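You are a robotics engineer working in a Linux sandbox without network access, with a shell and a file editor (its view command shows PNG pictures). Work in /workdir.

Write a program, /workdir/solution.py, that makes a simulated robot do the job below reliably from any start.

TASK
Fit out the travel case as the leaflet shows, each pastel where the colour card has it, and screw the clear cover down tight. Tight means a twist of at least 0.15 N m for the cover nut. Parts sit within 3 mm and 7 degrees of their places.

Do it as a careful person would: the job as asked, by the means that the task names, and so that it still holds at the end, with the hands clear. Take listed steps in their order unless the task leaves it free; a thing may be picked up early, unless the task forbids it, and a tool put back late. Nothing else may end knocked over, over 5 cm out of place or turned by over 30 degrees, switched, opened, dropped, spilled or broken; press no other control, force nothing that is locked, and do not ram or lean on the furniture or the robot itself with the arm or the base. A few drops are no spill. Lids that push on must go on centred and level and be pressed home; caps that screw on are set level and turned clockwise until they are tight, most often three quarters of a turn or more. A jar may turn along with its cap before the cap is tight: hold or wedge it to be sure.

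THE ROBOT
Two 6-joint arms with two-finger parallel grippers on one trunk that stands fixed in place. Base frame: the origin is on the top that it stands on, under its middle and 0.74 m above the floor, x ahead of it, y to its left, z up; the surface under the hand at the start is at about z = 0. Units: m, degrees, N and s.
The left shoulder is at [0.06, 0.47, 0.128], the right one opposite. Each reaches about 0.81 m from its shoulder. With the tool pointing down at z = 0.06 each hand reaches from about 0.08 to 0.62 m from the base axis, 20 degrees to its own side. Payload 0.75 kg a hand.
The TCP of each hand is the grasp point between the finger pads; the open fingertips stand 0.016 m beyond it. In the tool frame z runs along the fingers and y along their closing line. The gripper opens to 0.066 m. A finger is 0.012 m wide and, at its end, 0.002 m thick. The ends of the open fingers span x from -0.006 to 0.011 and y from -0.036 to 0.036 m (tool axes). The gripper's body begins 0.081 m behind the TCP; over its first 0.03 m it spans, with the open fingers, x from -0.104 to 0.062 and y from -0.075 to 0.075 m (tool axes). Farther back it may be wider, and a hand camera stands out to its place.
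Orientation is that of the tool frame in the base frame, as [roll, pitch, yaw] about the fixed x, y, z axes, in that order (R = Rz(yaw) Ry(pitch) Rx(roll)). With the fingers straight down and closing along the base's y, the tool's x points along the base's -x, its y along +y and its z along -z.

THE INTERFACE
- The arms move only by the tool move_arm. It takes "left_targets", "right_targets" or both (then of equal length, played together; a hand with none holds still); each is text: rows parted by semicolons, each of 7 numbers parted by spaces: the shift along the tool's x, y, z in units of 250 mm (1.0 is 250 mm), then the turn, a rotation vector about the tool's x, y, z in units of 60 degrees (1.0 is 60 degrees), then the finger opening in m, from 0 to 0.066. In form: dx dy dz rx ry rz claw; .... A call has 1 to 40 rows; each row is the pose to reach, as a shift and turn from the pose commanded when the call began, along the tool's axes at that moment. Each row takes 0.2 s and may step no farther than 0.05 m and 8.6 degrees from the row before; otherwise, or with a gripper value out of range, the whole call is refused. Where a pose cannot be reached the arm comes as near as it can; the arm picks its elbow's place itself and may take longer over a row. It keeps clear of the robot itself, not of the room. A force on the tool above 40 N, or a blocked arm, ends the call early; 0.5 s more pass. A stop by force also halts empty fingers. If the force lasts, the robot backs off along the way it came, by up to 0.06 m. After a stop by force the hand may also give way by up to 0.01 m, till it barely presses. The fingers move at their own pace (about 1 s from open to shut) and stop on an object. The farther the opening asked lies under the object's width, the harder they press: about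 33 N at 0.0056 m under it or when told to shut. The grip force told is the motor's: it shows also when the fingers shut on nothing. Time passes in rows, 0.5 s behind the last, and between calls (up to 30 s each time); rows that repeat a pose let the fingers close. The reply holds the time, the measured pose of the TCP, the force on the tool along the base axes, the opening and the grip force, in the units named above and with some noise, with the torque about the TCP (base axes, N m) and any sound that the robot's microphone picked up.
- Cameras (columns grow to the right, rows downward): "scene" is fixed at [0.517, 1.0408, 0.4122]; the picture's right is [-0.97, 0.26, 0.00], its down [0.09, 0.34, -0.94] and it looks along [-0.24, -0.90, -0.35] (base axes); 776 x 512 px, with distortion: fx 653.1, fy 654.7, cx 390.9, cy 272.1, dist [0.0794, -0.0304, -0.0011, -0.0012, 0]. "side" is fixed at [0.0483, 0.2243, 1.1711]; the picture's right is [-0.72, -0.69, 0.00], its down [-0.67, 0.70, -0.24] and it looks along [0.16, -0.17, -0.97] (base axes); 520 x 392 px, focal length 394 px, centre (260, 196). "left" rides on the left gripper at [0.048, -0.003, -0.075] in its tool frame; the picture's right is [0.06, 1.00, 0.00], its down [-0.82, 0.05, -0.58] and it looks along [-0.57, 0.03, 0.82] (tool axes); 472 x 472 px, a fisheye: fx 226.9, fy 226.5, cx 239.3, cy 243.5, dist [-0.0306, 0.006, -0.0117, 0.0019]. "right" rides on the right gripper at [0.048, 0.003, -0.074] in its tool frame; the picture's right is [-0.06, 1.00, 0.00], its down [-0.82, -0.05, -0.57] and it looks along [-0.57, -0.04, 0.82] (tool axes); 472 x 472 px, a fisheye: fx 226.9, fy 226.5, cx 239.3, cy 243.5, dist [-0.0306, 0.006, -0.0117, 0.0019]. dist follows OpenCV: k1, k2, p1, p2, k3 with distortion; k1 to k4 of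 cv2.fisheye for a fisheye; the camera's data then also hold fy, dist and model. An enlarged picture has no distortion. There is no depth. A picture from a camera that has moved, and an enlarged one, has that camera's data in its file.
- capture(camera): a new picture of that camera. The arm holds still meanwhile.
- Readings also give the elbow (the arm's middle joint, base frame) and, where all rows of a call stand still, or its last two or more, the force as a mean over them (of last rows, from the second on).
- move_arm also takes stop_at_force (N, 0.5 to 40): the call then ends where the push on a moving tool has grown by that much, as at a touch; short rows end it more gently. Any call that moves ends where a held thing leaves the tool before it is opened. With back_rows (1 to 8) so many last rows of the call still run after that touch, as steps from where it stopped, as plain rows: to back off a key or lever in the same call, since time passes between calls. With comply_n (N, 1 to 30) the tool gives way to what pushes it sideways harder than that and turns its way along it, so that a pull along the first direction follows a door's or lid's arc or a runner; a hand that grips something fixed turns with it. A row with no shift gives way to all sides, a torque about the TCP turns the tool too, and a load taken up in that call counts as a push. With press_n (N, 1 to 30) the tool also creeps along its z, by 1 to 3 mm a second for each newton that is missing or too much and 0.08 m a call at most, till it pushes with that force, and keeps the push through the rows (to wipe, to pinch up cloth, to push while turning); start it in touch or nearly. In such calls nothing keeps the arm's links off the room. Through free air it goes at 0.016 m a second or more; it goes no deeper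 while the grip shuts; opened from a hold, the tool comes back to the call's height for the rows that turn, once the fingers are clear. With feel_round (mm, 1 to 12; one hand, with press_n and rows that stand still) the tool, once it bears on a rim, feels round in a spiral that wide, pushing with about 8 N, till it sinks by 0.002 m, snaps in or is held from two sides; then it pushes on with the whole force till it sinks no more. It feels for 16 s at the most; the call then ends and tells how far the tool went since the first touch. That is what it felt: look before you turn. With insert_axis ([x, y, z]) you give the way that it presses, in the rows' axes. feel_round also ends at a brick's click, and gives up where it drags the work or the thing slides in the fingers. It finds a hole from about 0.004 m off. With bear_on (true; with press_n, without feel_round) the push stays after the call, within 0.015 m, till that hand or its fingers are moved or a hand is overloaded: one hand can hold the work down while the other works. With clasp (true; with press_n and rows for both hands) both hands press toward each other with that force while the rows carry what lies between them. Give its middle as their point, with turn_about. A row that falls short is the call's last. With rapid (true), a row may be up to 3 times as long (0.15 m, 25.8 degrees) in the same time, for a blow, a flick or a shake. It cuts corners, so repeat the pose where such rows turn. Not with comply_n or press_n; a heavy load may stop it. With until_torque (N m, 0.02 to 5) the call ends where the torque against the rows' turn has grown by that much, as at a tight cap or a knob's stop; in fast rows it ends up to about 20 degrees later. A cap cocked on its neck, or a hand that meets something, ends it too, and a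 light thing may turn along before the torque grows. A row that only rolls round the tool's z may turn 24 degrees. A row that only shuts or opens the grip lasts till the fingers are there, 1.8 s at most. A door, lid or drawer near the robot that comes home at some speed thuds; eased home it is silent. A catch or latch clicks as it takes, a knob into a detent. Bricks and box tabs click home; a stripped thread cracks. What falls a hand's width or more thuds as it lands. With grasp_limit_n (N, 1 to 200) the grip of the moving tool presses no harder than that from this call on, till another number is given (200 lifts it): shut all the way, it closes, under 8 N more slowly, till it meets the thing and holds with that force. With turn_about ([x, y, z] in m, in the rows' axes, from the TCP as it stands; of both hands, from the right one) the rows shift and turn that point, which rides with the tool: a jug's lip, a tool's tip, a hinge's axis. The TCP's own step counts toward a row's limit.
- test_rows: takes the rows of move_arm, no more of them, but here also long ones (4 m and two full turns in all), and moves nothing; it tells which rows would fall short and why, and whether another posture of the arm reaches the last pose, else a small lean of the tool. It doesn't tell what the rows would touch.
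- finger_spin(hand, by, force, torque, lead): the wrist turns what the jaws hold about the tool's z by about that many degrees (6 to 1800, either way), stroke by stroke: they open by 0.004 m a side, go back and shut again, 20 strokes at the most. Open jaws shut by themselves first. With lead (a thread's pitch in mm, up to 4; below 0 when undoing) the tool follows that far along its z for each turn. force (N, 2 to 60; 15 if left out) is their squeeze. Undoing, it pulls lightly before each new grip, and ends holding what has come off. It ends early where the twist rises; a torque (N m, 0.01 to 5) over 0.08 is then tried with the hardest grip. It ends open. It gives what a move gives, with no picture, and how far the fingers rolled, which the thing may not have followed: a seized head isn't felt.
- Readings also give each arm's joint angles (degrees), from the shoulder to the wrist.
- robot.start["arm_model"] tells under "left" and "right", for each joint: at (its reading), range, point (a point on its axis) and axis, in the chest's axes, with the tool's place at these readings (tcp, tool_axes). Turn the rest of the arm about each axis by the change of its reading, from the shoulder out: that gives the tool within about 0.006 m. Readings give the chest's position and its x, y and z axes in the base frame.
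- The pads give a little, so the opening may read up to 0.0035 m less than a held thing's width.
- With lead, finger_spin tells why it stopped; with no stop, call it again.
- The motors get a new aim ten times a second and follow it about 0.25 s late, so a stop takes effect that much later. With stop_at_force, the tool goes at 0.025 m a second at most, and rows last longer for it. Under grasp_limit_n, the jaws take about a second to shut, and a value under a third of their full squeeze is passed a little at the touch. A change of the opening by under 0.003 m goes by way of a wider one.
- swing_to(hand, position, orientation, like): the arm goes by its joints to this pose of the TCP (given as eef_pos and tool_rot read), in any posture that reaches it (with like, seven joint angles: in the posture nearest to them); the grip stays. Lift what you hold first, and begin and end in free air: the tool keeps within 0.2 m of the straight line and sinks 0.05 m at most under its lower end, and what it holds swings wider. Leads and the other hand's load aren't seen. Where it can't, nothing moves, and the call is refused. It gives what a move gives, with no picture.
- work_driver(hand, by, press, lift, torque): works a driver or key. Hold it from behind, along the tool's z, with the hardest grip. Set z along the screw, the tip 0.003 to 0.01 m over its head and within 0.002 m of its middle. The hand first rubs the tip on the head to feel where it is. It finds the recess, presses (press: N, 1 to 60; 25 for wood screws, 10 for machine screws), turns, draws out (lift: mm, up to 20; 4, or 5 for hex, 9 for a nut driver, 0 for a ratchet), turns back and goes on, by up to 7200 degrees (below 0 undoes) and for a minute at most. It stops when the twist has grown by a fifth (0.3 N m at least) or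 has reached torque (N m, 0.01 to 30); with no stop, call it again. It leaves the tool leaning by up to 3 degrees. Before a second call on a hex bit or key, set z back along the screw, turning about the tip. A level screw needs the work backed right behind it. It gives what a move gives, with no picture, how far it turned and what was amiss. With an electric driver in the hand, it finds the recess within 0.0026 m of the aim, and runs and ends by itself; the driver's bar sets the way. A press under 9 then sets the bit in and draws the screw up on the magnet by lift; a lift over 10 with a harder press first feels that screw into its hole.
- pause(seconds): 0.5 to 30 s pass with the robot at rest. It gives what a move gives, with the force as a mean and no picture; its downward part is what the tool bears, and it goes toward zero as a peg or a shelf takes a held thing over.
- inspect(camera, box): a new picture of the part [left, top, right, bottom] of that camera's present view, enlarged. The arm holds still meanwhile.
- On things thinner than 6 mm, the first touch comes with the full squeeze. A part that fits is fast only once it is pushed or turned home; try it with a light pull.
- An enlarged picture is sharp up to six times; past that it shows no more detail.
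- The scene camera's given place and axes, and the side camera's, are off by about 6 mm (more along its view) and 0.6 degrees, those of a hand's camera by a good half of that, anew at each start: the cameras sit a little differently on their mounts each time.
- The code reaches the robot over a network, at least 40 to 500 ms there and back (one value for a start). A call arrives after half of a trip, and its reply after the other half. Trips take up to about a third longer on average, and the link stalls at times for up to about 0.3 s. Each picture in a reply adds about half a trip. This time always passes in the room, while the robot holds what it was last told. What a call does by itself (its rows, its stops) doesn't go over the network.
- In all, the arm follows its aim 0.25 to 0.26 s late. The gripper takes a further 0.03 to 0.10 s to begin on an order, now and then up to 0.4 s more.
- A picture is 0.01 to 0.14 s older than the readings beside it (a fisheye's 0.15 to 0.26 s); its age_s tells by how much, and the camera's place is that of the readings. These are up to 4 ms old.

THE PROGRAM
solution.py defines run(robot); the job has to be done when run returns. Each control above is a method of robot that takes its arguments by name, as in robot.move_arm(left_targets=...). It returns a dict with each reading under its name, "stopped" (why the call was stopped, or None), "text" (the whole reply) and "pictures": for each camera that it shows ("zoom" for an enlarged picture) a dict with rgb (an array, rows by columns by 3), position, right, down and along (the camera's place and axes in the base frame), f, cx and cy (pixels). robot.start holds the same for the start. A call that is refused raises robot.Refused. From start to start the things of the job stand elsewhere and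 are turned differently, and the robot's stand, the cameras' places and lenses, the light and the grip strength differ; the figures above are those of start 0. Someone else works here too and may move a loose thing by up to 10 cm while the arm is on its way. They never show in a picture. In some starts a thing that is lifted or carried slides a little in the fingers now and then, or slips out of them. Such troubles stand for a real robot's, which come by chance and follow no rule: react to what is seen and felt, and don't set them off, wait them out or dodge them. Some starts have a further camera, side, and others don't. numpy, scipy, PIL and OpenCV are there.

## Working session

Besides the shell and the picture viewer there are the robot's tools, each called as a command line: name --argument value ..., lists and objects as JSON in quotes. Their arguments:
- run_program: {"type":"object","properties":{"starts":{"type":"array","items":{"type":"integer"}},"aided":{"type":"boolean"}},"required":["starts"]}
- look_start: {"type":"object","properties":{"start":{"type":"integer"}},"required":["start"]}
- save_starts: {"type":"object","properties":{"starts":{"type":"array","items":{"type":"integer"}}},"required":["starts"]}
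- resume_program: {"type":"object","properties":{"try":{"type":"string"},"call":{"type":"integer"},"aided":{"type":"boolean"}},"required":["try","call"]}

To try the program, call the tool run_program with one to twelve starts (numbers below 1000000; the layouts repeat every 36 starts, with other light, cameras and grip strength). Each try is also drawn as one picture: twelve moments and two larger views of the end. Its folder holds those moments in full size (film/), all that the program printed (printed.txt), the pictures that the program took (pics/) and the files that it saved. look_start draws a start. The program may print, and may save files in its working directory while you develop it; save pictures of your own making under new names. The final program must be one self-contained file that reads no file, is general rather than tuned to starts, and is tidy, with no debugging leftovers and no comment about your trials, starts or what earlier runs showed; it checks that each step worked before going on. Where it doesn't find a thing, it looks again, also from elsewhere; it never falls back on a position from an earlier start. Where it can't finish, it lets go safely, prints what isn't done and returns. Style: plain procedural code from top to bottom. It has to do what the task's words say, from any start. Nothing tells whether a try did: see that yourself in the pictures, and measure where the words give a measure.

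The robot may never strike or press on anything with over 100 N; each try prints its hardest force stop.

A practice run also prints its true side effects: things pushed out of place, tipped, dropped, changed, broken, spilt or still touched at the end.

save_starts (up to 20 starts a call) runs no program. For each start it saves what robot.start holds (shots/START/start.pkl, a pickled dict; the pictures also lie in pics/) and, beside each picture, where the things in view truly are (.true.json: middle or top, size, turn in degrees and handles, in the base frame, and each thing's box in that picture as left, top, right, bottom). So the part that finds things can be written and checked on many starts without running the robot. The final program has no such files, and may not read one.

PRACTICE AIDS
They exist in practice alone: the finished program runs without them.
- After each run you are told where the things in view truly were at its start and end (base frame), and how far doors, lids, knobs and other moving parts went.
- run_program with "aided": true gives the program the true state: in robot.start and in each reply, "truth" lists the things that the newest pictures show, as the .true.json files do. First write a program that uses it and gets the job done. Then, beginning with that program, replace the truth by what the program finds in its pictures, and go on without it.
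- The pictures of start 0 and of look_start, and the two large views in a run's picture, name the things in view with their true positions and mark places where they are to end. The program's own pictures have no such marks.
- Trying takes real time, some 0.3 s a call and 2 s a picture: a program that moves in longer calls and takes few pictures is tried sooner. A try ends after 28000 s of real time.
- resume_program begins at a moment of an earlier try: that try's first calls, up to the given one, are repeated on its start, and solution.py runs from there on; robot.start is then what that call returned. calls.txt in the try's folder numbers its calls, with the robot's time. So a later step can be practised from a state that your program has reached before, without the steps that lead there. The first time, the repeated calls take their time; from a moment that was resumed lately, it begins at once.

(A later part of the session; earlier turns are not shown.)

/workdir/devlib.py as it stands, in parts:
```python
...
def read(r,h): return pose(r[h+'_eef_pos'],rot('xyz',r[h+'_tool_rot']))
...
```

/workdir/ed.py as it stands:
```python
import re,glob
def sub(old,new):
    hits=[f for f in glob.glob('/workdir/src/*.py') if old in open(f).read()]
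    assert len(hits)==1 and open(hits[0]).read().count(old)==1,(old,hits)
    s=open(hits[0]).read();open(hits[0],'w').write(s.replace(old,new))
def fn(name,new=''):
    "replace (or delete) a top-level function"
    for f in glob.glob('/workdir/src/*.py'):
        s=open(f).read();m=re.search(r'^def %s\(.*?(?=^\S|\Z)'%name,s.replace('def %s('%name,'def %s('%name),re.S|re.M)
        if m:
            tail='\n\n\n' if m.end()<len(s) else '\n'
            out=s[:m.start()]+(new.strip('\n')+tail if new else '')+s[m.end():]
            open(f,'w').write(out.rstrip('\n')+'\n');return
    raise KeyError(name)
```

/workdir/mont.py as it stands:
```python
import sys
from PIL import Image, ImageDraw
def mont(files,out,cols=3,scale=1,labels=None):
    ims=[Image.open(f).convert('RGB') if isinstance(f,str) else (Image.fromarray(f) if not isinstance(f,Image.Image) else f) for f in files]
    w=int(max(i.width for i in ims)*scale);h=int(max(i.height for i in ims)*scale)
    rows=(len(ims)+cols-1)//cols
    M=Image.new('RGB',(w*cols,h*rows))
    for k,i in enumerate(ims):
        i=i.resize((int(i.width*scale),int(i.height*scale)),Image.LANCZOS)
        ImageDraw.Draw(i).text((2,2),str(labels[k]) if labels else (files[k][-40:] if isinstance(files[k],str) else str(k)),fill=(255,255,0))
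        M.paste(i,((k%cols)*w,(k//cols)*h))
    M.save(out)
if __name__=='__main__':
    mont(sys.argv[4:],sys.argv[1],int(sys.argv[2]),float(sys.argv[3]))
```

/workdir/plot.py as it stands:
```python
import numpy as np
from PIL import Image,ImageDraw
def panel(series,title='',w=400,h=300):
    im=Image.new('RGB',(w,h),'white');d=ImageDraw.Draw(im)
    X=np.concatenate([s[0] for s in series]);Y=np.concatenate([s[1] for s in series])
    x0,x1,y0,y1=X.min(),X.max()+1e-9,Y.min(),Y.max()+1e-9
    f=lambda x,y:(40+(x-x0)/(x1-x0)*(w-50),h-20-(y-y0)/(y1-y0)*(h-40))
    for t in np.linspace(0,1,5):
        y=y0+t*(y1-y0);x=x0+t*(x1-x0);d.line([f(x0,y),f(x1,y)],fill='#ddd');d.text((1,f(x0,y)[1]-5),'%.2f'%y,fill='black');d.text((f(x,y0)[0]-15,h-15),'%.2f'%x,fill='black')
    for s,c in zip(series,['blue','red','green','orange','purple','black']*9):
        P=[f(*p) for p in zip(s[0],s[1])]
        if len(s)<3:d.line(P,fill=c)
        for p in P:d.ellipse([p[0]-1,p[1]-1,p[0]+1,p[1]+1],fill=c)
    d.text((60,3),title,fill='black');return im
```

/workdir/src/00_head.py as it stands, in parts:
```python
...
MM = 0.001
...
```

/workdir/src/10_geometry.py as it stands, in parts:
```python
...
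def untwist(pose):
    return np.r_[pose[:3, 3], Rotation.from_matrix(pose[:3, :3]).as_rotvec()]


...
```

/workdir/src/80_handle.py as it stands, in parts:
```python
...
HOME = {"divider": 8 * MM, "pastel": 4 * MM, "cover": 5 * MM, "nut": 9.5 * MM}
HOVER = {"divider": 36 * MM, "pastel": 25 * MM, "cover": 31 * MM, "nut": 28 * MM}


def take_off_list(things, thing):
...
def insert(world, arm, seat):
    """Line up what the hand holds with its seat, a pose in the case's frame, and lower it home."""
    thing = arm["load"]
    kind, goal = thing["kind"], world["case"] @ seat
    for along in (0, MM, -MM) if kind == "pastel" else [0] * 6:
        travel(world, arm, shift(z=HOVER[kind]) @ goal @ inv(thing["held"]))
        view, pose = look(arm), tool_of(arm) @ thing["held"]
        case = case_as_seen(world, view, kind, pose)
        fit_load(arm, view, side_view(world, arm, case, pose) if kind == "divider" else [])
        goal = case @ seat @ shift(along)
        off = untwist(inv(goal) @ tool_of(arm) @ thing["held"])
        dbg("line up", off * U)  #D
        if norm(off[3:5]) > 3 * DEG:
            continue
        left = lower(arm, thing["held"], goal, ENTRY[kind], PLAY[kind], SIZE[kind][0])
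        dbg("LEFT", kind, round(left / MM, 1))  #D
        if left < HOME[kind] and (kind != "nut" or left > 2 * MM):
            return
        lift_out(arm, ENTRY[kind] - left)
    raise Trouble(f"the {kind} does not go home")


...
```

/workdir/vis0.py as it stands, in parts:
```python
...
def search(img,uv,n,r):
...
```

```bash
cd /workdir && sed -n 1,60p src/50_shapes.py; sed -n 72,200p runs/041_start23075/dbg.txt | tr -s ' ' | grep -v follow | cut -c1-130
```

```text
# ---------------------------------------------------------------- the shapes of the things, each about its foot's middle

BAY_Y = np.array([99.15, 33.05, -33.05, -99.15]) * MM
ROW_X = np.array([-34, 0, 34]) * MM
SLOT_Y = np.array([66.15, 0, -66.15]) * MM
STUD_Y = np.array([138.5, -138.5]) * MM
TRAY_FLOOR, RACK_FLOOR, SLOT_FLOOR, POCKET_FLOOR, CASE_TOP = np.array([4, 4, 7, 10, 30]) * MM
SIZE = {kind: np.array(size) * MM for kind, size in {
    "pastel": (44.4, 16.4, 16.6), "divider": (126, 5, 22), "nut": (22.8, 22.8, 14.5), "knob": (23, 23, 22),
    "cover": (295, 137, 3), "tray": (212, 248, 12), "rack": (70, 88, 12)}.items()}


def boxes_mm(*rows):
    return np.array([[*sorted(row[0:2]), *sorted(row[2:4]), *row[4:]] for row in rows], float) * np.r_[[MM] * 6, 1]


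def build_case():
    table, wood, foam, cradle = range(4)
    rows = [(-999, 999, -999, 999, -10, 0, table), (-68.5, 68.5, -147.5, 147.5, 0, 7, wood),
            (69.8, 81.6, -148.8, 148.8, 0, 10, cradle)]
    walls = (129.5, 69.25, 63.05, 3.1, -3.1, -63.05, -69.25, -129.5)
    ribs = (-59.5, -43.7, -24.3, -9.7, 9.7, 24.3, 43.7, 59.5)
    for side in (1, -1):
        rows += [(-68.5, 68.5, 129.5 * side, 147.5 * side, 7, 30, wood), (63.6 * side, 68.5 * side, -129.5, 129.5, 7, 30, wood),
                 (-81.6, 81.6, 148.8 * side, 160.8 * side, 0, 10, cradle), (-81.6, -69.8, 119 * side, 148.8 * side, 0, 10, cradle)]
        rows += [(59.5 * side, 63.6 * side, *walls[k:k + 2], 7, 30, wood) for k in (0, 2, 4, 6)]
    for y, left, right in zip(BAY_Y / MM, walls[::2], walls[1::2]):
        rows += [(-59.5, 59.5, left, y + 23.7, 7, 16, foam), (-59.5, 59.5, y - 23.7, right, 7, 16, foam),
                 (-59.5, 59.5, y - 23.7, y + 23.7, 7, 10, foam)]
        rows += [(*ribs[k:k + 2], y - 23.7, y + 23.7, 10, 16, foam) for k in (0, 2, 4, 6)]
    return boxes_mm(*rows)


CASE_BOXES = build_case()
CASE_EDGES = box_edges(CASE_BOXES, 4 * MM)
CASE_FITTINGS = boxes_mm(*[(x, -68.6, -y, y, 0, 23, 0) for x, y in ((-93, 40), (-85, 47), (-78, 54), (-71, 62))],
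                         *[(-3, 3, y - 3, y + 3, 30.1, 47, 0) for y in STUD_Y / MM])
TRAY_BOXES = boxes_mm((-103.5, 103.5, -121.5, 121.5, 0, 4, 1), (103.5, 106, -124, 124, 0, 12, 1), (-103.5, 103.5, 121.5, 124, 0, 12, 1),
                      (-106, -103.5, -124, 124, 0, 12, 1), (-103.5, 103.5, -124, -121.5, 0, 12, 1))
ROBOT_BOXES = boxes_mm((-55, 55, -55, 55, 0, 80, 1), (-200, 30, -30, 30, 0, 900, 1),
                       *[(-150, 160, y - 100, y + 100, 0, 12, 1) for y in (470, -470)],
                       *[(-150, 60 + x, y - width, y + width, 33, 170, 1)
                         for y in (470, -470) for x, width in ring_edges(114, 0, 24)[1:6, :2]])
HAND_BODIES = [box_edges(boxes_mm(box), 25 * MM)[:, :3] for box in (
    (-35, 35, -76, 76, -130, -78, 1), (-118, -35, -28, 28, -135, -80, 1),
    (35, 66, -25, 25, -120, -62, 1), (-35, 35, -35, 35, -235, -130, 1))]


def finger_points(opening, side, *points):
    return (np.array(points) * MM + [0, opening / 2, 0]) * [1, side, 1]


def finger_edges(opening):
    """The outline of both fingers as the hand camera sees it, in the tool's frame."""
    lines = (((9.37, 0.23, 14.6), (15.4, 13.4, -15.4), 30), ((8, 0, 15.8), (0, 0, 15.8), 8),
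             ((-1.75, 0.08, 14.6), (-16.8, 4.26, -27.4), 40))
    return np.concatenate([line_edges(*finger_points(opening, side, start, end), count)[1:]
                           for side in (1, -1) for start, end, count in lines])


64 fit#17 sidecase 711 0.88 [-1.13 -0.79 -0.66 -0.31 0.5 -0.01]
65 fit#18 held divider 252 0.79 [ 0.71 -0.26 -1.02 0.01 0.13 0.07]
65 fit#19 held divider 252 0.79 [ 0.71 -0.26 -1.02 0.01 0.13 0.07]
65 line up [-0.61 -0.5 35.7 0.34 -0.14 -0.02]
65 lower [ -0.37 -0.38 -35.7 ] 0.02 1.85 12.7 HB 1.6
66 lower [ 0.74 -0.03 -31.09] -0.49 1.82 8.1 HB 0.8
67 lower [ 0.13 0.48 -27.79] -0.49 1.85 4.8 HB 0.8
68 lower [ 0.26 0.09 -25.98] 0.01 1.84 3.0 HB 0.7
69 lower [ 0.45 -0.11 -24.78] 0.01 1.73 1.8 HB 0.4
70 lower [ 1.01 -0.76 -22.73] 0.03 -0.08 -0.3 HB 0.6
71 lower [ 0.32 -0.05 -22.74] 0.03 -0.3 -0.3 HB 0.6
72 lower [ -0.13 0.21 -22.03] 0.03 0.8 -1.0 HB 0.3
73 lower [ -0.28 0.56 -21.84] 0.03 3.02 -1.2 HB 0.2
74 lower [ -0.05 0.15 -20.95] 0.02 6.47 -2.0 HB 0.1
75 lower [ -0.06 0.14 -20.85] 0.12 3.91 -2.1 HB 0.1
76 lower [ -0.03 0.08 -17.47] 0.2 5.54 -5.5 HB 0.1
77 lower [ 0.06 -0.02 -16.57] 0.2 4.57 -6.4 HB 0.2
77 LEFT divider 16.6
82 travel left gap 1000 0 1
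84 fit#20 case 719 0.94 [ 1.18 0.19 0.12 0.2 -0.35 0.11]
87 fit#21 sidecase 728 0.82 [-1. -1.24 -0.63 -0.31 0.49 -0.1 ]
88 fit#22 held divider 252 0.81 [-0.35 -0.2 -1.05 0.01 4.14 0.52]
88 fit#23 held divider 252 0.81 [-0.35 -0.2 -1.05 0.01 4.14 0.52]
88 line up [-2.12 0.17 38.27 0.26 4.38 0.45]
90 travel left gap 1000 0 1
92 fit#24 case 731 0.94 [ 1.09 0.03 0.1 0.2 -0.4 0.07]
95 fit#25 sidecase 721 0.83 [-0.96 -1.38 -0.22 -0.24 0.53 -0.05]
96 fit#26 held divider 253 0.84 [-0.38 -0.23 -1. 0.01 4.1 0.56]
96 fit#27 held divider 253 0.84 [-0.38 -0.23 -1. 0.01 4.1 0.56]
96 line up [-2.37 -1.64 37.52 0.11 0.44 0.47]
96 lower [ -2.12 -1.48 -37.54] -0.46 1.54 14.5 HB 1.6
97 lower [ 0.47 0.81 -32.16] 0.11 1.98 9.2 HB 0.4
98 lower [ 0.44 0.77 -28.05] 0.6 1.95 5.0 HB 0.2
99 lower [ -0.6 0.09 -25.22] 0.03 1.44 2.2 HB 0.6
100 lower [ 0.15 -0.22 -23.61] -0.37 1.22 0.6 HB 0.3
101 lower [ 0.18 -0.22 -23.01] 0.12 1.55 0.0 HB 0.3
102 lower [ 0.13 0.03 -22.32] 0.11 1.49 -0.7 HB 0.3
103 lower [ 0.03 0.32 -21.92] 0.21 1.95 -1.1 HB 0.1
104 lower [ 0.21 0.04 -20.52] 0.5 2.85 -2.5 HB 0.3
105 lower [ 0.1 0.24 -18.42] 0.6 5.04 -4.6 HB 0.3
106 lower [ 0.39 -0.37 -17.71] 0.6 3.7 -5.3 HB 0.8
107 lower [ 0.73 0.04 -14.81] 0.5 5.1 -8.2 HB 1.2
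108 lower [ 1.34 -0.22 -13.28] 0.65 1.95 -9.7 HB 2.3
109 lower [ 1.44 0.14 -11.47] 0.66 5.92 -11.5 HB 3.4
109 LEFT divider 11.5
116 travel left gap 1000 0 1
118 fit#28 case 729 0.95 [ 1.4 -0.15 0.03 0.23 -0.36 0.06]
121 fit#29 sidecase 727 0.82 [-0.83 -1.12 -0.29 -0.29 0.48 -0.12]
122 fit#30 held divider 255 0.81 [-3.16 -0.25 -0.69 0.02 13.22 0.58]
122 fit#31 held divider 255 0.81 [-3.16 -0.25 -0.69 0.02 13.22 0.58]
122 line up [-3.44 -0.76 38.7 0.17 9.31 0.4 ]
124 travel left gap 25 0 2
126 fit#32 case 694 0.95 [ 1.5 -0.15 0.29 0.21 -0.41 0.06]
129 fit#33 sidecase 734 0.85 [-1.34 -1.11 -0.38 -0.27 0.52 -0.09]
130 fit#34 held divider 255 0.8 [-3.11 -0.22 -1.01 0.02 13.32 0.56]
130 fit#35 held divider 255 0.8 [-3.11 -0.22 -1.01 0.02 13.32 0.56]
130 line up [-1.28 0.32 38. 0.21 0.56 0.03]
130 lower [ -1.01 0.47 -38. ] -0.03 1.37 15.0 HB 1.0
131 lower [ -0.56 0.03 -31.6 ] -0.16 1.76 8.6 HB 1.1
132 lower [ -0.18 -0.16 -28.49] -0.26 1.77 5.5 HB 1.1
133 lower [ 1.12 0.16 -24.58] 0.06 1.66 1.6 HB 0.3
134 lower [ 1.33 0.11 -24.78] 0.51 -0.56 1.8 HB 0.8
135 lower [ 0.22 -0.47 -23.77] 0.37 -0.3 0.8 HB 0.7
136 lower [ -0.29 0.09 -23.69] 0.34 -0.3 0.7 HB 0.3
137 lower [ -0.68 0.13 -22.88] -0.34 -0.27 -0.1 HB 0.1
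138 lower [ -0.09 -0.38 -21.68] -0.34 0.13 -1.3 HB 0.4
139 lower [ -0.09 -0.26 -21.28] -0.44 0.31 -1.7 HB 0.6
140 lower [ -0.1 -0.11 -21.18] -0.47 0.93 -1.8 HB 0.6
141 lower [ -0.34 0.29 -20.78] -0.47 5.1 -2.2 HB 0.4
142 lower [ -0.24 0.29 -20.68] -0.47 3.79 -2.3 HB 0.4
143 lower [ -0.02 0.13 -20.29] -0.55 12.05 -2.7 HB 0.2
144 lower [ 0.47 0.07 -18.99] -0.47 7.22 -4.0 HB 0.3
144 LEFT divider 19.0
148 travel left gap 1000 0 1
150 fit#36 case 718 0.95 [ 1.48 -0.18 0.31 0.15 -0.43 0.09]
153 fit#37 sidecase 726 0.86 [-1.17 -1.23 -0.71 -0.26 0.54 -0.1 ]
154 fit#38 held divider 254 0.86 [-3.39 -0.2 -0.77 0.01 14.61 0.5 ]
154 fit#39 held divider 254 0.86 [-3.39 -0.2 -0.77 0.01 14.61 0.5 ]
154 line up [-2.2 0.06 38.92 0.17 1.64 0.04]
154 lower [ -1.91 0.18 -38.94] -0.03 1.73 15.9 HB 0.9
155 lower [ -0.74 -0.46 -33.52] -0.11 1.83 10.5 HB 1.4
156 lower [ -0.24 0.64 -28.51] -0.02 1.92 5.5 HB 1.1
157 lower [ -0.02 0.25 -27.01] 0.26 1.98 4.0 HB 1.1
158 lower [ 0.27 0.15 -25.01] 0.26 1.76 2.0 HB 0.8
159 lower [ 0.32 0.15 -23.61] -0.12 1.83 0.6 HB 0.7
160 lower [ 0.61 -0.35 -22.5 ] -0.22 2.16 -0.5 HB 0.5
161 lower [ 0.77 -0.88 -20.79] -0.19 -0.23 -2.2 HB 0.9
162 lower [ -0.25 0.1 -18.3 ] -0.48 5.09 -4.7 HB 0.6
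163 lower [ -0. 0.11 -18.1 ] -0.58 2.68 -4.9 HB 0.5
164 lower [ 0.63 0.27 -15.7 ] -0.71 6.01 -7.3 HB 0.5
165 lower [ 1.35 -0.17 -12.78] -0.58 -0.28 -10.2 HB 1.4
166 lower [ 1.14 -0.15 -8.78] -0.62 1.58 -14.2 HB 2.2
167 lower [ 0.95 0.17 -5.67] -0.51 6.77 -17.3 HB 2.8
167 LEFT divider 5.7
171 travel left gap 27 0 15
173 fit#40 case 800 0.9 [ 1.23 -0.48 -0.32 0.21 -0.36 0.09]
173 fit#41 case 1217 0.85 [ 1.16 -0.46 0.45 0.01 0.02 0.02]
173 fit#42 seated divider[0.67, 0.97] 205 0.97 [-0.7 0.42 7.04 0.15 4.78 -0.05]
173 fit#43 seated divider[0.67, 0.97] 205 0.97 [-0.7 0.42 7.04 0.15 4.78 -0.05]
173 SEAT divider 0.97 [-0.7 0.42 7.04 0.15 4.78 -0.05]
173 TROUBLE not seated
173 PLAN divider 1 0.6 inf
173 travel left gap 29 0 14
```

```bash
cd /workdir && ls runs | sed 's/_start.*//' | uniq -c | tail -12 | tr '\n' ' '; cat > t60.py <<'E'
from lib import *
import re
nums=lambda s:np.array([float(x) for x in re.findall(r'-?\d+\.\d*',s)])
out=[]
for d in sorted(glob.glob('runs/03[389]_start*/')+glob.glob('runs/04[01]_start*/')+glob.glob('runs/029_start*/')):
    if not os.path.exists(d+'fits.pkl') or not os.path.exists(d+'dbg.txt'): continue
    L=open(d+'dbg.txt').read().split('\n');F=pickle.load(open(d+'fits.pkl','rb'))[0]
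    cur=None;ev=[]
    for l in L:
        if 'PLAN pastel' in l: break
        if 'PLAN divider' in l: k=int(l.split('divider')[1].split()[0])
        m=re.search(r'fit#(\d+) held divider',l)
        if m: fi=int(m[1])
        if 'line up' in l:
            n,v,fr,P,T,*X=F[fi-1];lu=nums(l.split('line up')[1])
            if ev and 'next' not in ev[-1] and ev[-1]['left']>3: ev[-1]['next']=lu[4]
            cur=dict(s=d[5:-1],k=k,arm=v.get('hand'),tx=np.sign(v['tool'][:3,0]@T[:3,0]),bx=np.sign(T[0,0]),lu=lu,low=[],held=untwist(inv(X[0])@T)*U)
        if ' lower ' in l and cur is not None: cur['low'].append(nums(l.split('lower')[1])[:6])
        if 'LEFT divider' in l: cur['left']=float(l.split()[-1]);cur['low']=np.array(cur['low']);ev.append(cur);cur=None
        if 'SEAT divider' in l and ev:
            ev[-1]['seat']=nums(l.split('divider')[1])[1:]
            if ev[-1]['left']>3: ev[-1].setdefault('next',ev[-1]['seat'][4])
    out+=ev;del F
pickle.dump(out,open('jam.pkl','wb'));print(len(out))
E
timeout 550 python3 t60.py
```

```text
      5 028      12 029       3 031       8 032      12 033       6 034      12 035       1 037      12 038      12 039      12 040      12 041 261
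```

```bash
cd /workdir && cat > t61.py <<'E'
from lib import *
J=pickle.load(open('jam.pkl','rb'))
def at(e):
    l=e['low'];i=np.nonzero(l[:,5]<-.4)[0];return l[i[0] if len(i) else -1]
seen=set();first=[]
for e in J:
    e['first']=(e['s'],e['k']) not in seen;seen.add((e['s'],e['k']))
print('first attempts',sum(e['first'] for e in J),'jams',sum(e['first'] and e['left']>3 for e in J))
for e in J:
    if e['left']>3 or not e['first']: print(e['s'][9:],e['k'],e['arm'][0],'F' if e['first'] else ' ','tx',int(e['tx']),'bx',int(e['bx']),'left',e['left'],'swivel',e.get('next'),'off',at(e)[[0,1,3]],'seat',e.get('seat',np.zeros(0))[[0,1,5]] if 'seat' in e else '')
E
python3 t61.py
```

```text
first attempts 216 jams 26Traceback (most recent call last):
  File "/workdir/t61.py", line 10, in <module>
    if e['left']>3 or not e['first']: print(e['s'][9:],e['k'],e['arm'][0],'F' if e['first'] else ' ','tx',int(e['tx']),'bx',int(e['bx']),'left',e['left'],'swivel',e.get('next'),'off',at(e)[[0,1,3]],'seat',e.get('seat',np.zeros(0))[[0,1,5]] if 'seat' in e else '')
                                                              ~~~~~~~~^^^
TypeError: 'NoneType' object is not subscriptable
```

```bash
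cd /workdir && sed -i "s/e\['arm'\]\[0\],//" t61.py && python3 t61.py | tr -s ' '; grep -n "def slim" -A8 dev.py; grep -n "def dbg_fit" -A10 dev.py
```

```text
first attempts 216 jams 26
37 1 F tx 1 bx -1 left 17.3 swivel 2.47 off [ 0.59 -0.28 -0.28] seat 
37 1 tx 1 bx -1 left 8.4 swivel 3.45 off [ 0.57 -0.24 0.08] seat 
37 1 tx 1 bx -1 left -0.3 swivel None off [ 0.18 -0.62 -0.17] seat [-0.24 0.07 -0.08]
41 1 F tx 1 bx -1 left 7.6 swivel -5.73 off [ 1.35 -1.62 -0.11] seat [ 0.87 0.28 -0.02]
41 1 tx 1 bx -1 left -0.9 swivel None off [ 1.52 -1.38 -0.47] seat [ 0.14 0.03 -0.09]
46 1 F tx 1 bx -1 left 16.1 swivel 5.18 off [0.06 0.49 0.2 ] seat 
46 1 tx 1 bx -1 left 1.5 swivel None off [-0.1 0.34 -0.16] seat [-0.28 -0.06 0.02]
50 2 F tx 1 bx -1 left 21.1 swivel -0.02 off [ 1.22 -1.12 0.17] seat 
50 2 tx 1 bx -1 left 0.1 swivel None off [-0.52 0.18 0.07] seat [-0.42 -0.59 -0.07]
52 2 F tx 1 bx -1 left 3.5 swivel 3.4 off [ 0.05 -0.19 -0.03] seat [-1.02 0.27 -0.09]
52 2 tx 1 bx -1 left 0.1 swivel None off [ 0.98 -1.11 0.09] seat [-0.01 -0.13 -0.01]
54 3 F tx 1 bx -1 left 13.9 swivel 6.87 off [ 0.04 -0.16 -0. ] seat 
54 3 tx 1 bx -1 left 0.6 swivel None off [-0.24 -0.13 -0.22] seat [ 0.09 -0.33 -0.07]
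47 3 tx 1 bx -1 left -0.3 swivel None off [-0.69 0.37 0.18] seat [-0.37 -0.37 -0.02]
78 2 F tx 1 bx -1 left 9.5 swivel 6.46 off [0.68 0.32 0.73] seat 
78 2 tx 1 bx -1 left -0.7 swivel None off [ 0.22 -0.68 -0.17] seat [-0.01 0.06 -0.07]
79 1 F tx 1 bx -1 left 16.4 swivel 3.84 off [0.52 0.26 0.23] seat 
79 1 tx 1 bx -1 left -0.4 swivel None off [-0.55 -0.45 0.14] seat [-0.01 0.36 -0.09]
82 3 F tx 1 bx -1 left 5.3 swivel -4.31 off [ 1.09 -0.67 -0.16] seat [0.63 0.19 0.13]
82 3 tx 1 bx -1 left 0.6 swivel None off [-0.25 -0.27 -0.16] seat [-0.23 0.37 -0.11]
84 2 F tx 1 bx -1 left 3.8 swivel -4.1 off [ 0.15 -0.65 -0.88] seat [ 0.69 0.18 -0.06]
84 2 tx 1 bx -1 left 8.8 swivel 9.9 off [-0.22 0.29 0.64] seat 
84 2 tx 1 bx -1 left 1.7 swivel None off [ 0.25 -0.13 -0.11] seat [-0.06 -0.23 0.16]
84 3 F tx 1 bx -1 left 20.9 swivel 0.03 off [ 0.52 -0.22 -0.05] seat 
84 3 tx 1 bx -1 left 0.1 swivel None off [ 0.32 -0.88 0.14] seat [ 0.02 -0.36 -0.01]
85 2 F tx 1 bx -1 left 10.7 swivel 9.38 off [0.02 0.26 0.23] seat 
85 2 tx 1 bx -1 left 0.6 swivel None off [ 0.26 -0.03 -0.22] seat [-0.56 0.14 -0.07]
11105 1 F tx 1 bx -1 left 3.4 swivel 3.29 off [-0.13 0.08 0.52] seat [-1.13 0.04 -0.29]
11105 1 tx 1 bx -1 left -0.7 swivel None off [ 0.42 0.04 -0.21] seat [-0.46 0.02 0.01]
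2017 2 F tx 1 bx -1 left 17.5 swivel 2.7 off [-0.58 0.34 -0.1 ] seat 
2017 2 tx 1 bx -1 left 8.5 swivel 3.73 off [ 0.25 -0.38 -0.04] seat 
2017 2 tx 1 bx -1 left -0.1 swivel None off [0.24 0.16 0.14] seat [-0.17 0.03 -0.06]
7064 1 F tx 1 bx -1 left 18.8 swivel 2.31 off [-1.08 0.22 0.17] seat 
7064 1 tx 1 bx -1 left 1.9 swivel None off [ 0.16 -0.1 -0.04] seat [-0.44 0.23 -0.01]
7064 3 tx 1 bx -1 left -0.3 swivel None off [-0.54 -0.39 0.05] seat [ 0.88 -0.12 -0.45]
8078 3 F tx 1 bx -1 left 6.4 swivel 5.22 off [-0.18 0.06 0.73] seat [-0.99 0.21 -0.11]
8078 3 tx 1 bx 1 left 4.7 swivel -1.36 off [0.2 0.65 0.18] seat [-0.05 -0.05 -0.18]
9087 3 F tx 1 bx -1 left 17.5 swivel 0.05 off [-0.09 -0.35 -0.25] seat 
9087 3 tx 1 bx -1 left -0.4 swivel None off [-0.37 0.25 0.03] seat [-0.67 -0.1 -0.11]
1008 1 F tx 1 bx -1 left 3.8 swivel 3.51 off [ 0.07 0.33 -0.12] seat [-1.04 0.41 -0.13]
1008 1 tx 1 bx -1 left 0.0 swivel None off [ 0.05 -0.11 -0.09] seat [-0.09 0.37 -0.07]
1008 3 F tx 1 bx -1 left 12.2 swivel 7.76 off [ 0.21 -0.37 0.56] seat 
1008 3 tx 1 bx -1 left 0.0 swivel None off [ 0.2 -0.96 -0.23] seat [-0.09 0.04 -0.21]
18747 2 F tx 1 bx -1 left 9.8 swivel 9.27 off [ 0.35 -0.49 0.15] seat 
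18747 2 tx 1 bx -1 left -0.2 swivel None off [-0.06 0.31 0.03] seat [ 0.1 -0.07 0.2 ]
20911 1 F tx 1 bx -1 left 9.7 swivel 5.25 off [0.31 0.22 0.03] seat 
20911 1 tx 1 bx -1 left 1.3 swivel None off [-0.14 0.21 -0.28] seat [-0.29 -0.17 -0.02]
23075 1 F tx 1 bx -1 left 16.6 swivel 4.38 off [-0.13 0.21 0.03] seat 
23075 1 tx 1 bx -1 left 11.5 swivel 9.31 off [0.13 0.03 0.11] seat 
23075 1 tx 1 bx -1 left 19.0 swivel 1.64 off [-0.09 -0.38 -0.34] seat 
23075 1 tx 1 bx -1 left 5.7 swivel 4.78 off [ 0.61 -0.35 -0.22] seat [-0.7 0.42 -0.05]
23075 1 tx 1 bx -1 left 10.8 swivel 9.27 off [-0.44 0.71 0.18] seat 
23075 1 tx 1 bx -1 left 8.2 swivel 7.69 off [-0.06 0.27 0.24] seat 
23075 1 tx 1 bx -1 left 14.7 swivel -0.88 off [-0.23 0.04 -0.03] seat 
23075 1 tx 1 bx -1 left 7.3 swivel 10.78 off [ 0.44 -0.51 -0.07] seat [-4.53 0.31 -0.02]
23075 1 tx 1 bx -1 left -0.3 swivel None off [-0.23 0.45 0.33] seat [-0.35 0.19 -0.11]
24489 3 tx 1 bx -1 left -0.4 swivel None off [ 0.39 0.3 -0.04] seat [ 0.82 0.15 -0.04]
25210 3 F tx 1 bx -1 left 3.8 swivel -4.49 off [-0.45 0.37 -0.53] seat [ 0.79 0.07 -0.2 ]
25210 3 tx 1 bx 1 left 9.9 swivel 1.19 off [-0.4 0.36 -0.06] seat 
25210 3 tx 1 bx -1 left 10.8 swivel -8.87 off [-0.72 -0.27 -0.53] seat 
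25210 3 tx 1 bx -1 left -0.1 swivel None off [ 0.45 -0.83 -0.11] seat [-0.27 0.16 -0.14]
27373 2 F tx 1 bx -1 left 14.1 swivel 7.01 off [-0.4 -0.61 -0.05] seat 
27373 2 tx 1 bx -1 left 9.8 swivel 10.73 off [0.55 0.22 0.06] seat 
27373 2 tx 1 bx -1 left 10.1 swivel -19.5 off [ 0.37 -0.37 0.23] seat 
27373 2 tx 1 bx -1 left 17.1 swivel 3.93 off [ 0.4 -0.06 0.01] seat 
27373 2 tx 1 bx -1 left 10.9 swivel 9.61 off [ 0.56 -1.49 0.22] seat 
27373 2 tx 1 bx -1 left -0.0 swivel None off [ 1.19 -0.63 0.16] seat [-0.5 0.18 -0.02]
28099 2 F tx 1 bx -1 left 3.5 swivel 3.09 off [ 0.27 -1.36 0.11] seat [-0.9 0.1 -0.16]
28099 2 tx 1 bx -1 left 8.9 swivel 5.63 off [ 0.29 -0.11 0.16] seat 
28099 2 tx 1 bx -1 left -0.1 swivel None off [ 1.18 -0.9 0.25] seat [ 0.15 -0.4 -0.12]
28099 3 F tx 1 bx -1 left 4.4 swivel -0.35 off [-0.51 -0.66 -0.12] seat [ 0.08 -0.19 -0.17]
26:def slim(v): return {**{k:x for k,x in v.items() if k not in('image','free','field','arm')},'hand':v['arm']['name']}
27-def take_stock(world,views):
28-    import copy
29-    KEEP.setdefault('stock',[]).append((copy.deepcopy({**world,'arms':[{**a,'robot':None} for a in world['arms']]}),[slim(v) for v in views]));_ts(world,views)
30-def run(robot):
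31-    t=time.time()
32-    try: _run(Spy(robot))
33-    except Exception: dbg(traceback.format_exc());raise
34-    finally:
8:def dbg_fit(name,views,shape,fit,expected):
9-    dbg('fit#%d'%len(FITS),name,fit['count'],round(fit['share'],2),untwist(inv(expected)@fit['pose'])*U)
10-    v=views[-1]
11-    FITS.append((name,{k:x for k,x in v.items() if k in('rgb','f','fy','cx','cy','dist','model','camera','tool')},np.packbits(v['free']>0),apply(fit['pose'],shape(eye_in(v,fit['pose']))[:,:3]).astype(np.float32),fit['pose'],expected))
12-class Spy:
13-    def __init__(s,r): s.r=r;s.start=r.start;s.Refused=r.Refused;LOG.append(('start',{},r.start))
14-    def __getattr__(s,n):
15-        def f(**k):
16-            try: x=getattr(s.r,n)(**k)
17-            except s.Refused as e: LOG.append((n,k,str(e)));dbg('REFUSED',n,e);raise
18-            LOG.append((n,k,{a:b for a,b in x.items() if a!='pictures'}))
```

```bash
cd /workdir && cat > t62.py <<'E'
from lib import *
J=pickle.load(open('jam.pkl','rb'));seen=set()
for e in J:
    e['first']=(e['s'],e['k']) not in seen;seen.add((e['s'],e['k']))
J=[e for e in J if e['first']]
print([(a,b,sum(e['tx']==a and e['bx']==b for e in J)) for a in (1,-1) for b in (1,-1)])
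ok=[e for e in J if e['left']<3 and 'seat' in e];S=np.array([e['seat'] for e in ok]);print(np.percentile(S,[10,25,50,75,90],axis=0))
def at(e,h=-1.3):
    l=e['low'];o=np.argsort(l[:,5]);return np.array([np.interp(h,l[o,5],l[o,c]) for c in (0,1,3)])
for nm,G in (('ok',ok),('far',[e for e in J if e.get('next',0)>2]),('near',[e for e in J if e.get('next',0)<-2]),('tilt+',[e for e in ok if e['seat'][4]>.7]),('tilt-',[e for e in ok if e['seat'][4]<-.9])):
    A=np.array([at(e) for e in G]).reshape(-1,3);print(nm,len(G),A.mean(0),A.std(0),np.mean([e['lu'] for e in G],0),np.mean([e['held'] for e in G],0))
A=np.array([at(e) for e in ok]);print(np.polyfit(A[:,0],S[:,0],1),np.corrcoef(A[:,0],S[:,0])[0,1])
B=np.array([e['low'][-1][[0,1,3]] for e in ok]);print('end off',B.mean(0),B.std(0),np.polyfit(B[:,0],S[:,0],1))
E
python3 t62.py 2>&1 | grep -v Warn; sed -n 60,117p src/50_shapes.py
```

```text
  A=np.array([at(e) for e in G]).reshape(-1,3);print(nm,len(G),A.mean(0),A.std(0),np.mean([e['lu'] for e in G],0),np.mean([e['held'] for e in G],0))
  ret = um.true_divide(
  ret = _var(a, axis=axis, dtype=dtype, out=out, ddof=ddof,
  arrmean = um.true_divide(arrmean, div, out=arrmean,
  ret = um.true_divide(
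  return _methods._mean(a, axis=axis, dtype=dtype,
  ret = ret.dtype.type(ret / rcount)
[(1, 1, np.int64(0)), (1, -1, np.int64(203)), (-1, 1, np.int64(13)), (-1, -1, np.int64(0))]
[[-0.53 -0.3   0.48 -0.81 -0.46 -0.3 ]
 [-0.45 -0.15  0.53 -0.56 -0.35 -0.18]
 [-0.22  0.02  0.61 -0.36 -0.27 -0.11]
 [ 0.02  0.14  0.69 -0.16 -0.2  -0.03]
 [ 0.41  0.26  1.84  0.12 -0.11  0.11]]
ok 190 [-0.01 -0.05 -0.01] [0.4  0.38 0.21] [-0.16 -0.5  36.69  0.21  0.21  0.16] [ 0.3  -0.19 -0.78  0.01  0.27  0.1 ]
far 18 [-0.14  0.07  0.17] [0.38 0.44 0.28] [-0.28 -0.27 36.84  0.24  0.3   0.18] [ 0.55 -0.22 -0.77  0.01  0.32  0.14]
near 4 [ 0.32 -0.31 -0.53] [0.58 0.39 0.27] [-0.87 -0.81 36.95  0.4   0.23  0.19] [ 0.53 -0.17 -0.71  0.01  0.49  0.12]
tilt+ 0 [nan nan nan] [nan nan nan] nan nan
tilt- 0 [nan nan nan] [nan nan nan] nan nan
[-0.16 -0.21] -0.10152869620774574
end off [-0.04 -0.01 -0.02] [0.3  0.27 0.33] [ 0.35 -0.2 ]

def finger_bodies(opening):
    """Convex pieces that cover the fingers in the hand camera's picture, in the tool's frame."""
    pieces = (((9.4, 0, 16), (-2, 0, 16), (-29, 6, -63), (17, 16, -21), (-29, 40, -63)),
              ((18, 9, -26), (18, 120, -26), (-30, 120, -90), (-30, 6, -90)))
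    return [finger_points(opening, side, *piece) for side in (1, -1) for piece in pieces]


def hand_bodies(opening):
    """Convex pieces of the hand and its wedge-shaped fingers, as points on their outside in the tool's frame."""
    wedge = [(3.8 + edge * min(5.6 + 0.4 * back, 28), outer * (1.3 + 0.46 * back), 16 - back)
             for back in (0, 3, 7, 13, 22, 36, 60) for edge in (-1, -0.3, 0.3, 1) for outer in (0, 1)]
    return HAND_BODIES + [finger_points(opening, side, *wedge) for side in (1, -1)]


def case_shape(world):
    """The case's edges, less those behind the parts that are already in it."""
    boxes = np.concatenate([CASE_BOXES, CASE_FITTINGS, *world["fitted"].values()])
    return lambda eye: unhidden(CASE_EDGES, boxes, eye)


def solid(kind):
    length, width, height = SIZE[kind] / MM
    return boxes_mm((-length / 2, length / 2, -width / 2, width / 2, 0, height, 1))


def points_on(kind, pose):
    """Points along the edges of the box around a thing."""
    return apply(pose, box_edges(solid(kind), SIZE[kind][0] / 14)[:, :3])


def block_shape(kind):
    edges = box_edges(solid(kind), 2.5 * MM, 7)
    return lambda eye: unhidden(edges, solid(kind), eye)


def nut_shape(eye):
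    radius, foot, top = SIZE["nut"][0] / 2, 4.5 * MM, SIZE["nut"][2]
    low = ring_edges(radius, foot, 40)
    parts = [ring_edges(radius, top, 40), ring_edges(3.3 * MM, top, 14), low[low[:, :2] @ eye[:2] > radius ** 2]]
    if norm(eye[:2]) > 2 * radius:
        for angle in np.arctan2(eye[1], eye[0]) + np.arccos(radius / norm(eye[:2])) * np.array([1, -1]):
            parts.append(line_edges(*apply(turn("z", angle), [[radius, 0, foot], [radius, 0, top]]), 4))
    return np.concatenate(parts)


def knob_shape(eye):
    """The clear cover hardly shows, but its twelve-sided knob tells its whole pose."""
    low, high = (ring_edges(SIZE["knob"][0] / 2, z, 12)[:, :3] for z in (9 * MM, SIZE["knob"][2]))
    middles = (low + np.roll(low, 1, 0))[:, :2] / 2
    facing = ((eye[:2] - middles) * middles).sum(1) > 0
    lines = [(high[k - 1], high[k]) for k in range(12)] + [(low[k - 1], low[k]) for k in range(12) if facing[k]]
    lines += [(low[k - 1], high[k - 1]) for k in range(12) if facing[k] != facing[k - 1]]
    return np.concatenate([line_edges(*line, 6) for line in lines])


SHAPE = {"pastel": block_shape("pastel"), "divider": block_shape("divider"), "cover": knob_shape, "nut": nut_shape}
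MARK = {"pastel": "pastel", "divider": "divider", "cover": "knob", "nut": "nut"}
```

```bash
cd /workdir && python3 - <<'E'
from ed import *
sub('''HOVER = {"divider": 36 * MM, "pastel": 25 * MM, "cover": 31 * MM, "nut": 28 * MM}
''','''HOVER = {"divider": 36 * MM, "pastel": 25 * MM, "cover": 31 * MM, "nut": 28 * MM}
AIMS_MM = {"divider": (0.3, 0.7, 0.7, 0, 0, 0.3), "pastel": (0, 1, -1), "cover": (0,) * 6, "nut": (0,) * 6}
''')
sub('''    """Line up what the hand holds with its seat, a pose in the case's frame, and lower it home."""''',
'''    """Line up what the hand holds with its seat, a pose in the case's frame, and lower it home. Where it catches, it is
    lifted and aimed a little differently along its length."""''')
sub('''    for along in (0, MM, -MM) if kind == "pastel" else [0] * 6:''','''    for along in np.array(AIMS_MM[kind]) * np.copysign(MM, thing["gripped"][0, 0]):''')
E
grep -n "PLAN nut" -A400 runs/041_start28820/dbg.txt | grep -v "follow\|stroke" | tr -s ' ' | cut -c1-120 | head -50
```

```text
832:632 PLAN nut 1 0.4 inf
833-632 travel left gap 28 0 10
835-634 fit#144 nut 0 1.81 [-0.45 0.37 -0.18 -0.02 -0.01 1.02]
836-634 colour [0.62 0.48 0.16]
838-635 lower [ 0.16 -0.67 -20.65] 0.0 2.09 10.7 HB 1.5
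839-636 lower [ -0.04 -0.28 -16.33] -0.06 2.11 6.3 HB 1.5
840-637 lower [ -0.43 0.18 -12.52] -0.02 1.99 2.5 HB 1.3
841-638 lower [-0.15 -0.11 -9.1 ] 0.01 2.21 -0.9 HB 1.5
842-639 lower [ 1.19 0.66 -4.83] -0.17 2.1 -5.2 HB 1.2
843-640 lower [-0.6 -1.03 -1.49] 0.15 1.95 -8.5 HB 1.9
844-641 lower [-0.66 -0.68 -0.5 ] 0.16 2.13 -9.5 HB 2.2
845-642 width 0.023
847-643 travel left gap 21 0 8
849-645 fit#145 case 377 0.77 [ 0.02 0.06 0.02 -0.24 -0.21 0.01]
850-646 fit#146 held nut 64 0.72 [ 0.13 -0.1 -0.27 0.29 0.15 0.01]
851-646 line up [ 1.01 0.84 27.7 0.63 0.29 0.13]
852-646 lower [ -0.38 -1.34 -27.69] -0.13 0.84 13.7 HB 2.1
853-647 lower [ -0.39 0.33 -23.38] -0.59 1.81 9.4 HB 1.7
854-648 lower [ 0.17 0.23 -19.21] -0.14 1.41 5.2 HB 1.6
855-649 lower [ 0.42 0.11 -16.29] 0.38 1.31 2.3 HB 1.7
856-650 lower [ 0.78 -0.39 -14.56] 0.38 1.0 0.6 HB 2.1
857-651 lower [ -0.05 0.28 -14.53] -0.04 -0.51 0.5 HB 1.5
858-652 lower [ -0.06 0.32 -13.45] -0.12 0.39 -0.6 HB 1.4
859-653 lower [ 0.12 -0.05 -12.06] -0.1 1.1 -1.9 HB 1.6
860-654 lower [-0.09 0.04 -9.86] -0.08 1.38 -4.1 HB 1.6
861-655 lower [-0.32 -0.42 -7.18] -0.25 5.51 -6.8 HB 2.1
862-656 lower [-0.24 -0.35 -7.24] -0.57 2.04 -6.8 HB 2.3
863-657 lower [-0.69 0.11 -5.48] -0.64 10.92 -8.5 HB 2.4
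864-658 lower [-0.81 0.14 -5.49] -0.63 8.2 -8.5 HB 2.7
865-658 LEFT nut 5.5
873-696 STOPPED stopped in row 23 (left hand): the torque grew by the amount asked; the commanded pose is now the measur
875-715 TWISTS 24.9 0.22 58.5 [4.97 0.64] 0.05 [0.2 0.19 0.22 0.15 0.12 0.1 0.09 0.2 0.25 0.23]
876-728 TWISTS 24.7 0.21 57.1 [-5.13 -0.02] 0.06 [0.05 0.11 0.14 0.19 0.2 0.14 0.04 0.08]
877-743 TWISTS 24.8 0.25 56.6 [-2.73 0.5 ] 0.07 [0.17 0.27 0.25 0.24 0.06 0.12 0.17 0.25 0.19]
878-755 TWISTS 24.8 0.26 57.3 [-2.36 -0.86] 0.07 [0.17 0.11 0.16 0.26 0.26]
880-758 travel left gap 27 0 3
882-760 travel left gap 23 0 6
884-762 fit#147 seated nut[0.72, 0.7] 159 0.72 [ 1.16 -0.57 0.09 -0.03 -0.51 0.03]
885-762 fit#148 seated nut[0.72, 0.7] 159 0.72 [ 1.16 -0.57 0.09 -0.03 -0.51 0.03]
886-762 SEAT nut 0.72 [ 1.16 -0.57 0.09 -0.03 -0.51 0.03]
887:762 PLAN nut 2 inf 0.4
888-762 travel left gap 29 0 10
890-764 fit#149 nut 0 1.77 [ 0.01 0.13 -0.13 -0. -0.01 0.68]
891-764 colour [0.61 0.47 0.16]
893-765 lower [ -0.08 -0.45 -21.91] 0.07 1.64 11.9 HB 0.7
894-766 lower [ -0.01 0.24 -16.4 ] -0.48 2.04 6.4 HB 0.5
895-767 lower [ 0.47 0.32 -13.81] -0.25 2.3 3.8 HB 0.9
896-768 lower [ 0.04 -0.33 -9.38] 0.28 1.85 -0.6 HB 0.7
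897-769 lower [ 0.03 -0.29 -5.77] 0.22 2.2 -4.2 HB 0.8
898-770 lower [ 0.01 -0.29 -2.36] 0.24 2.29 -7.6 HB 0.9
```

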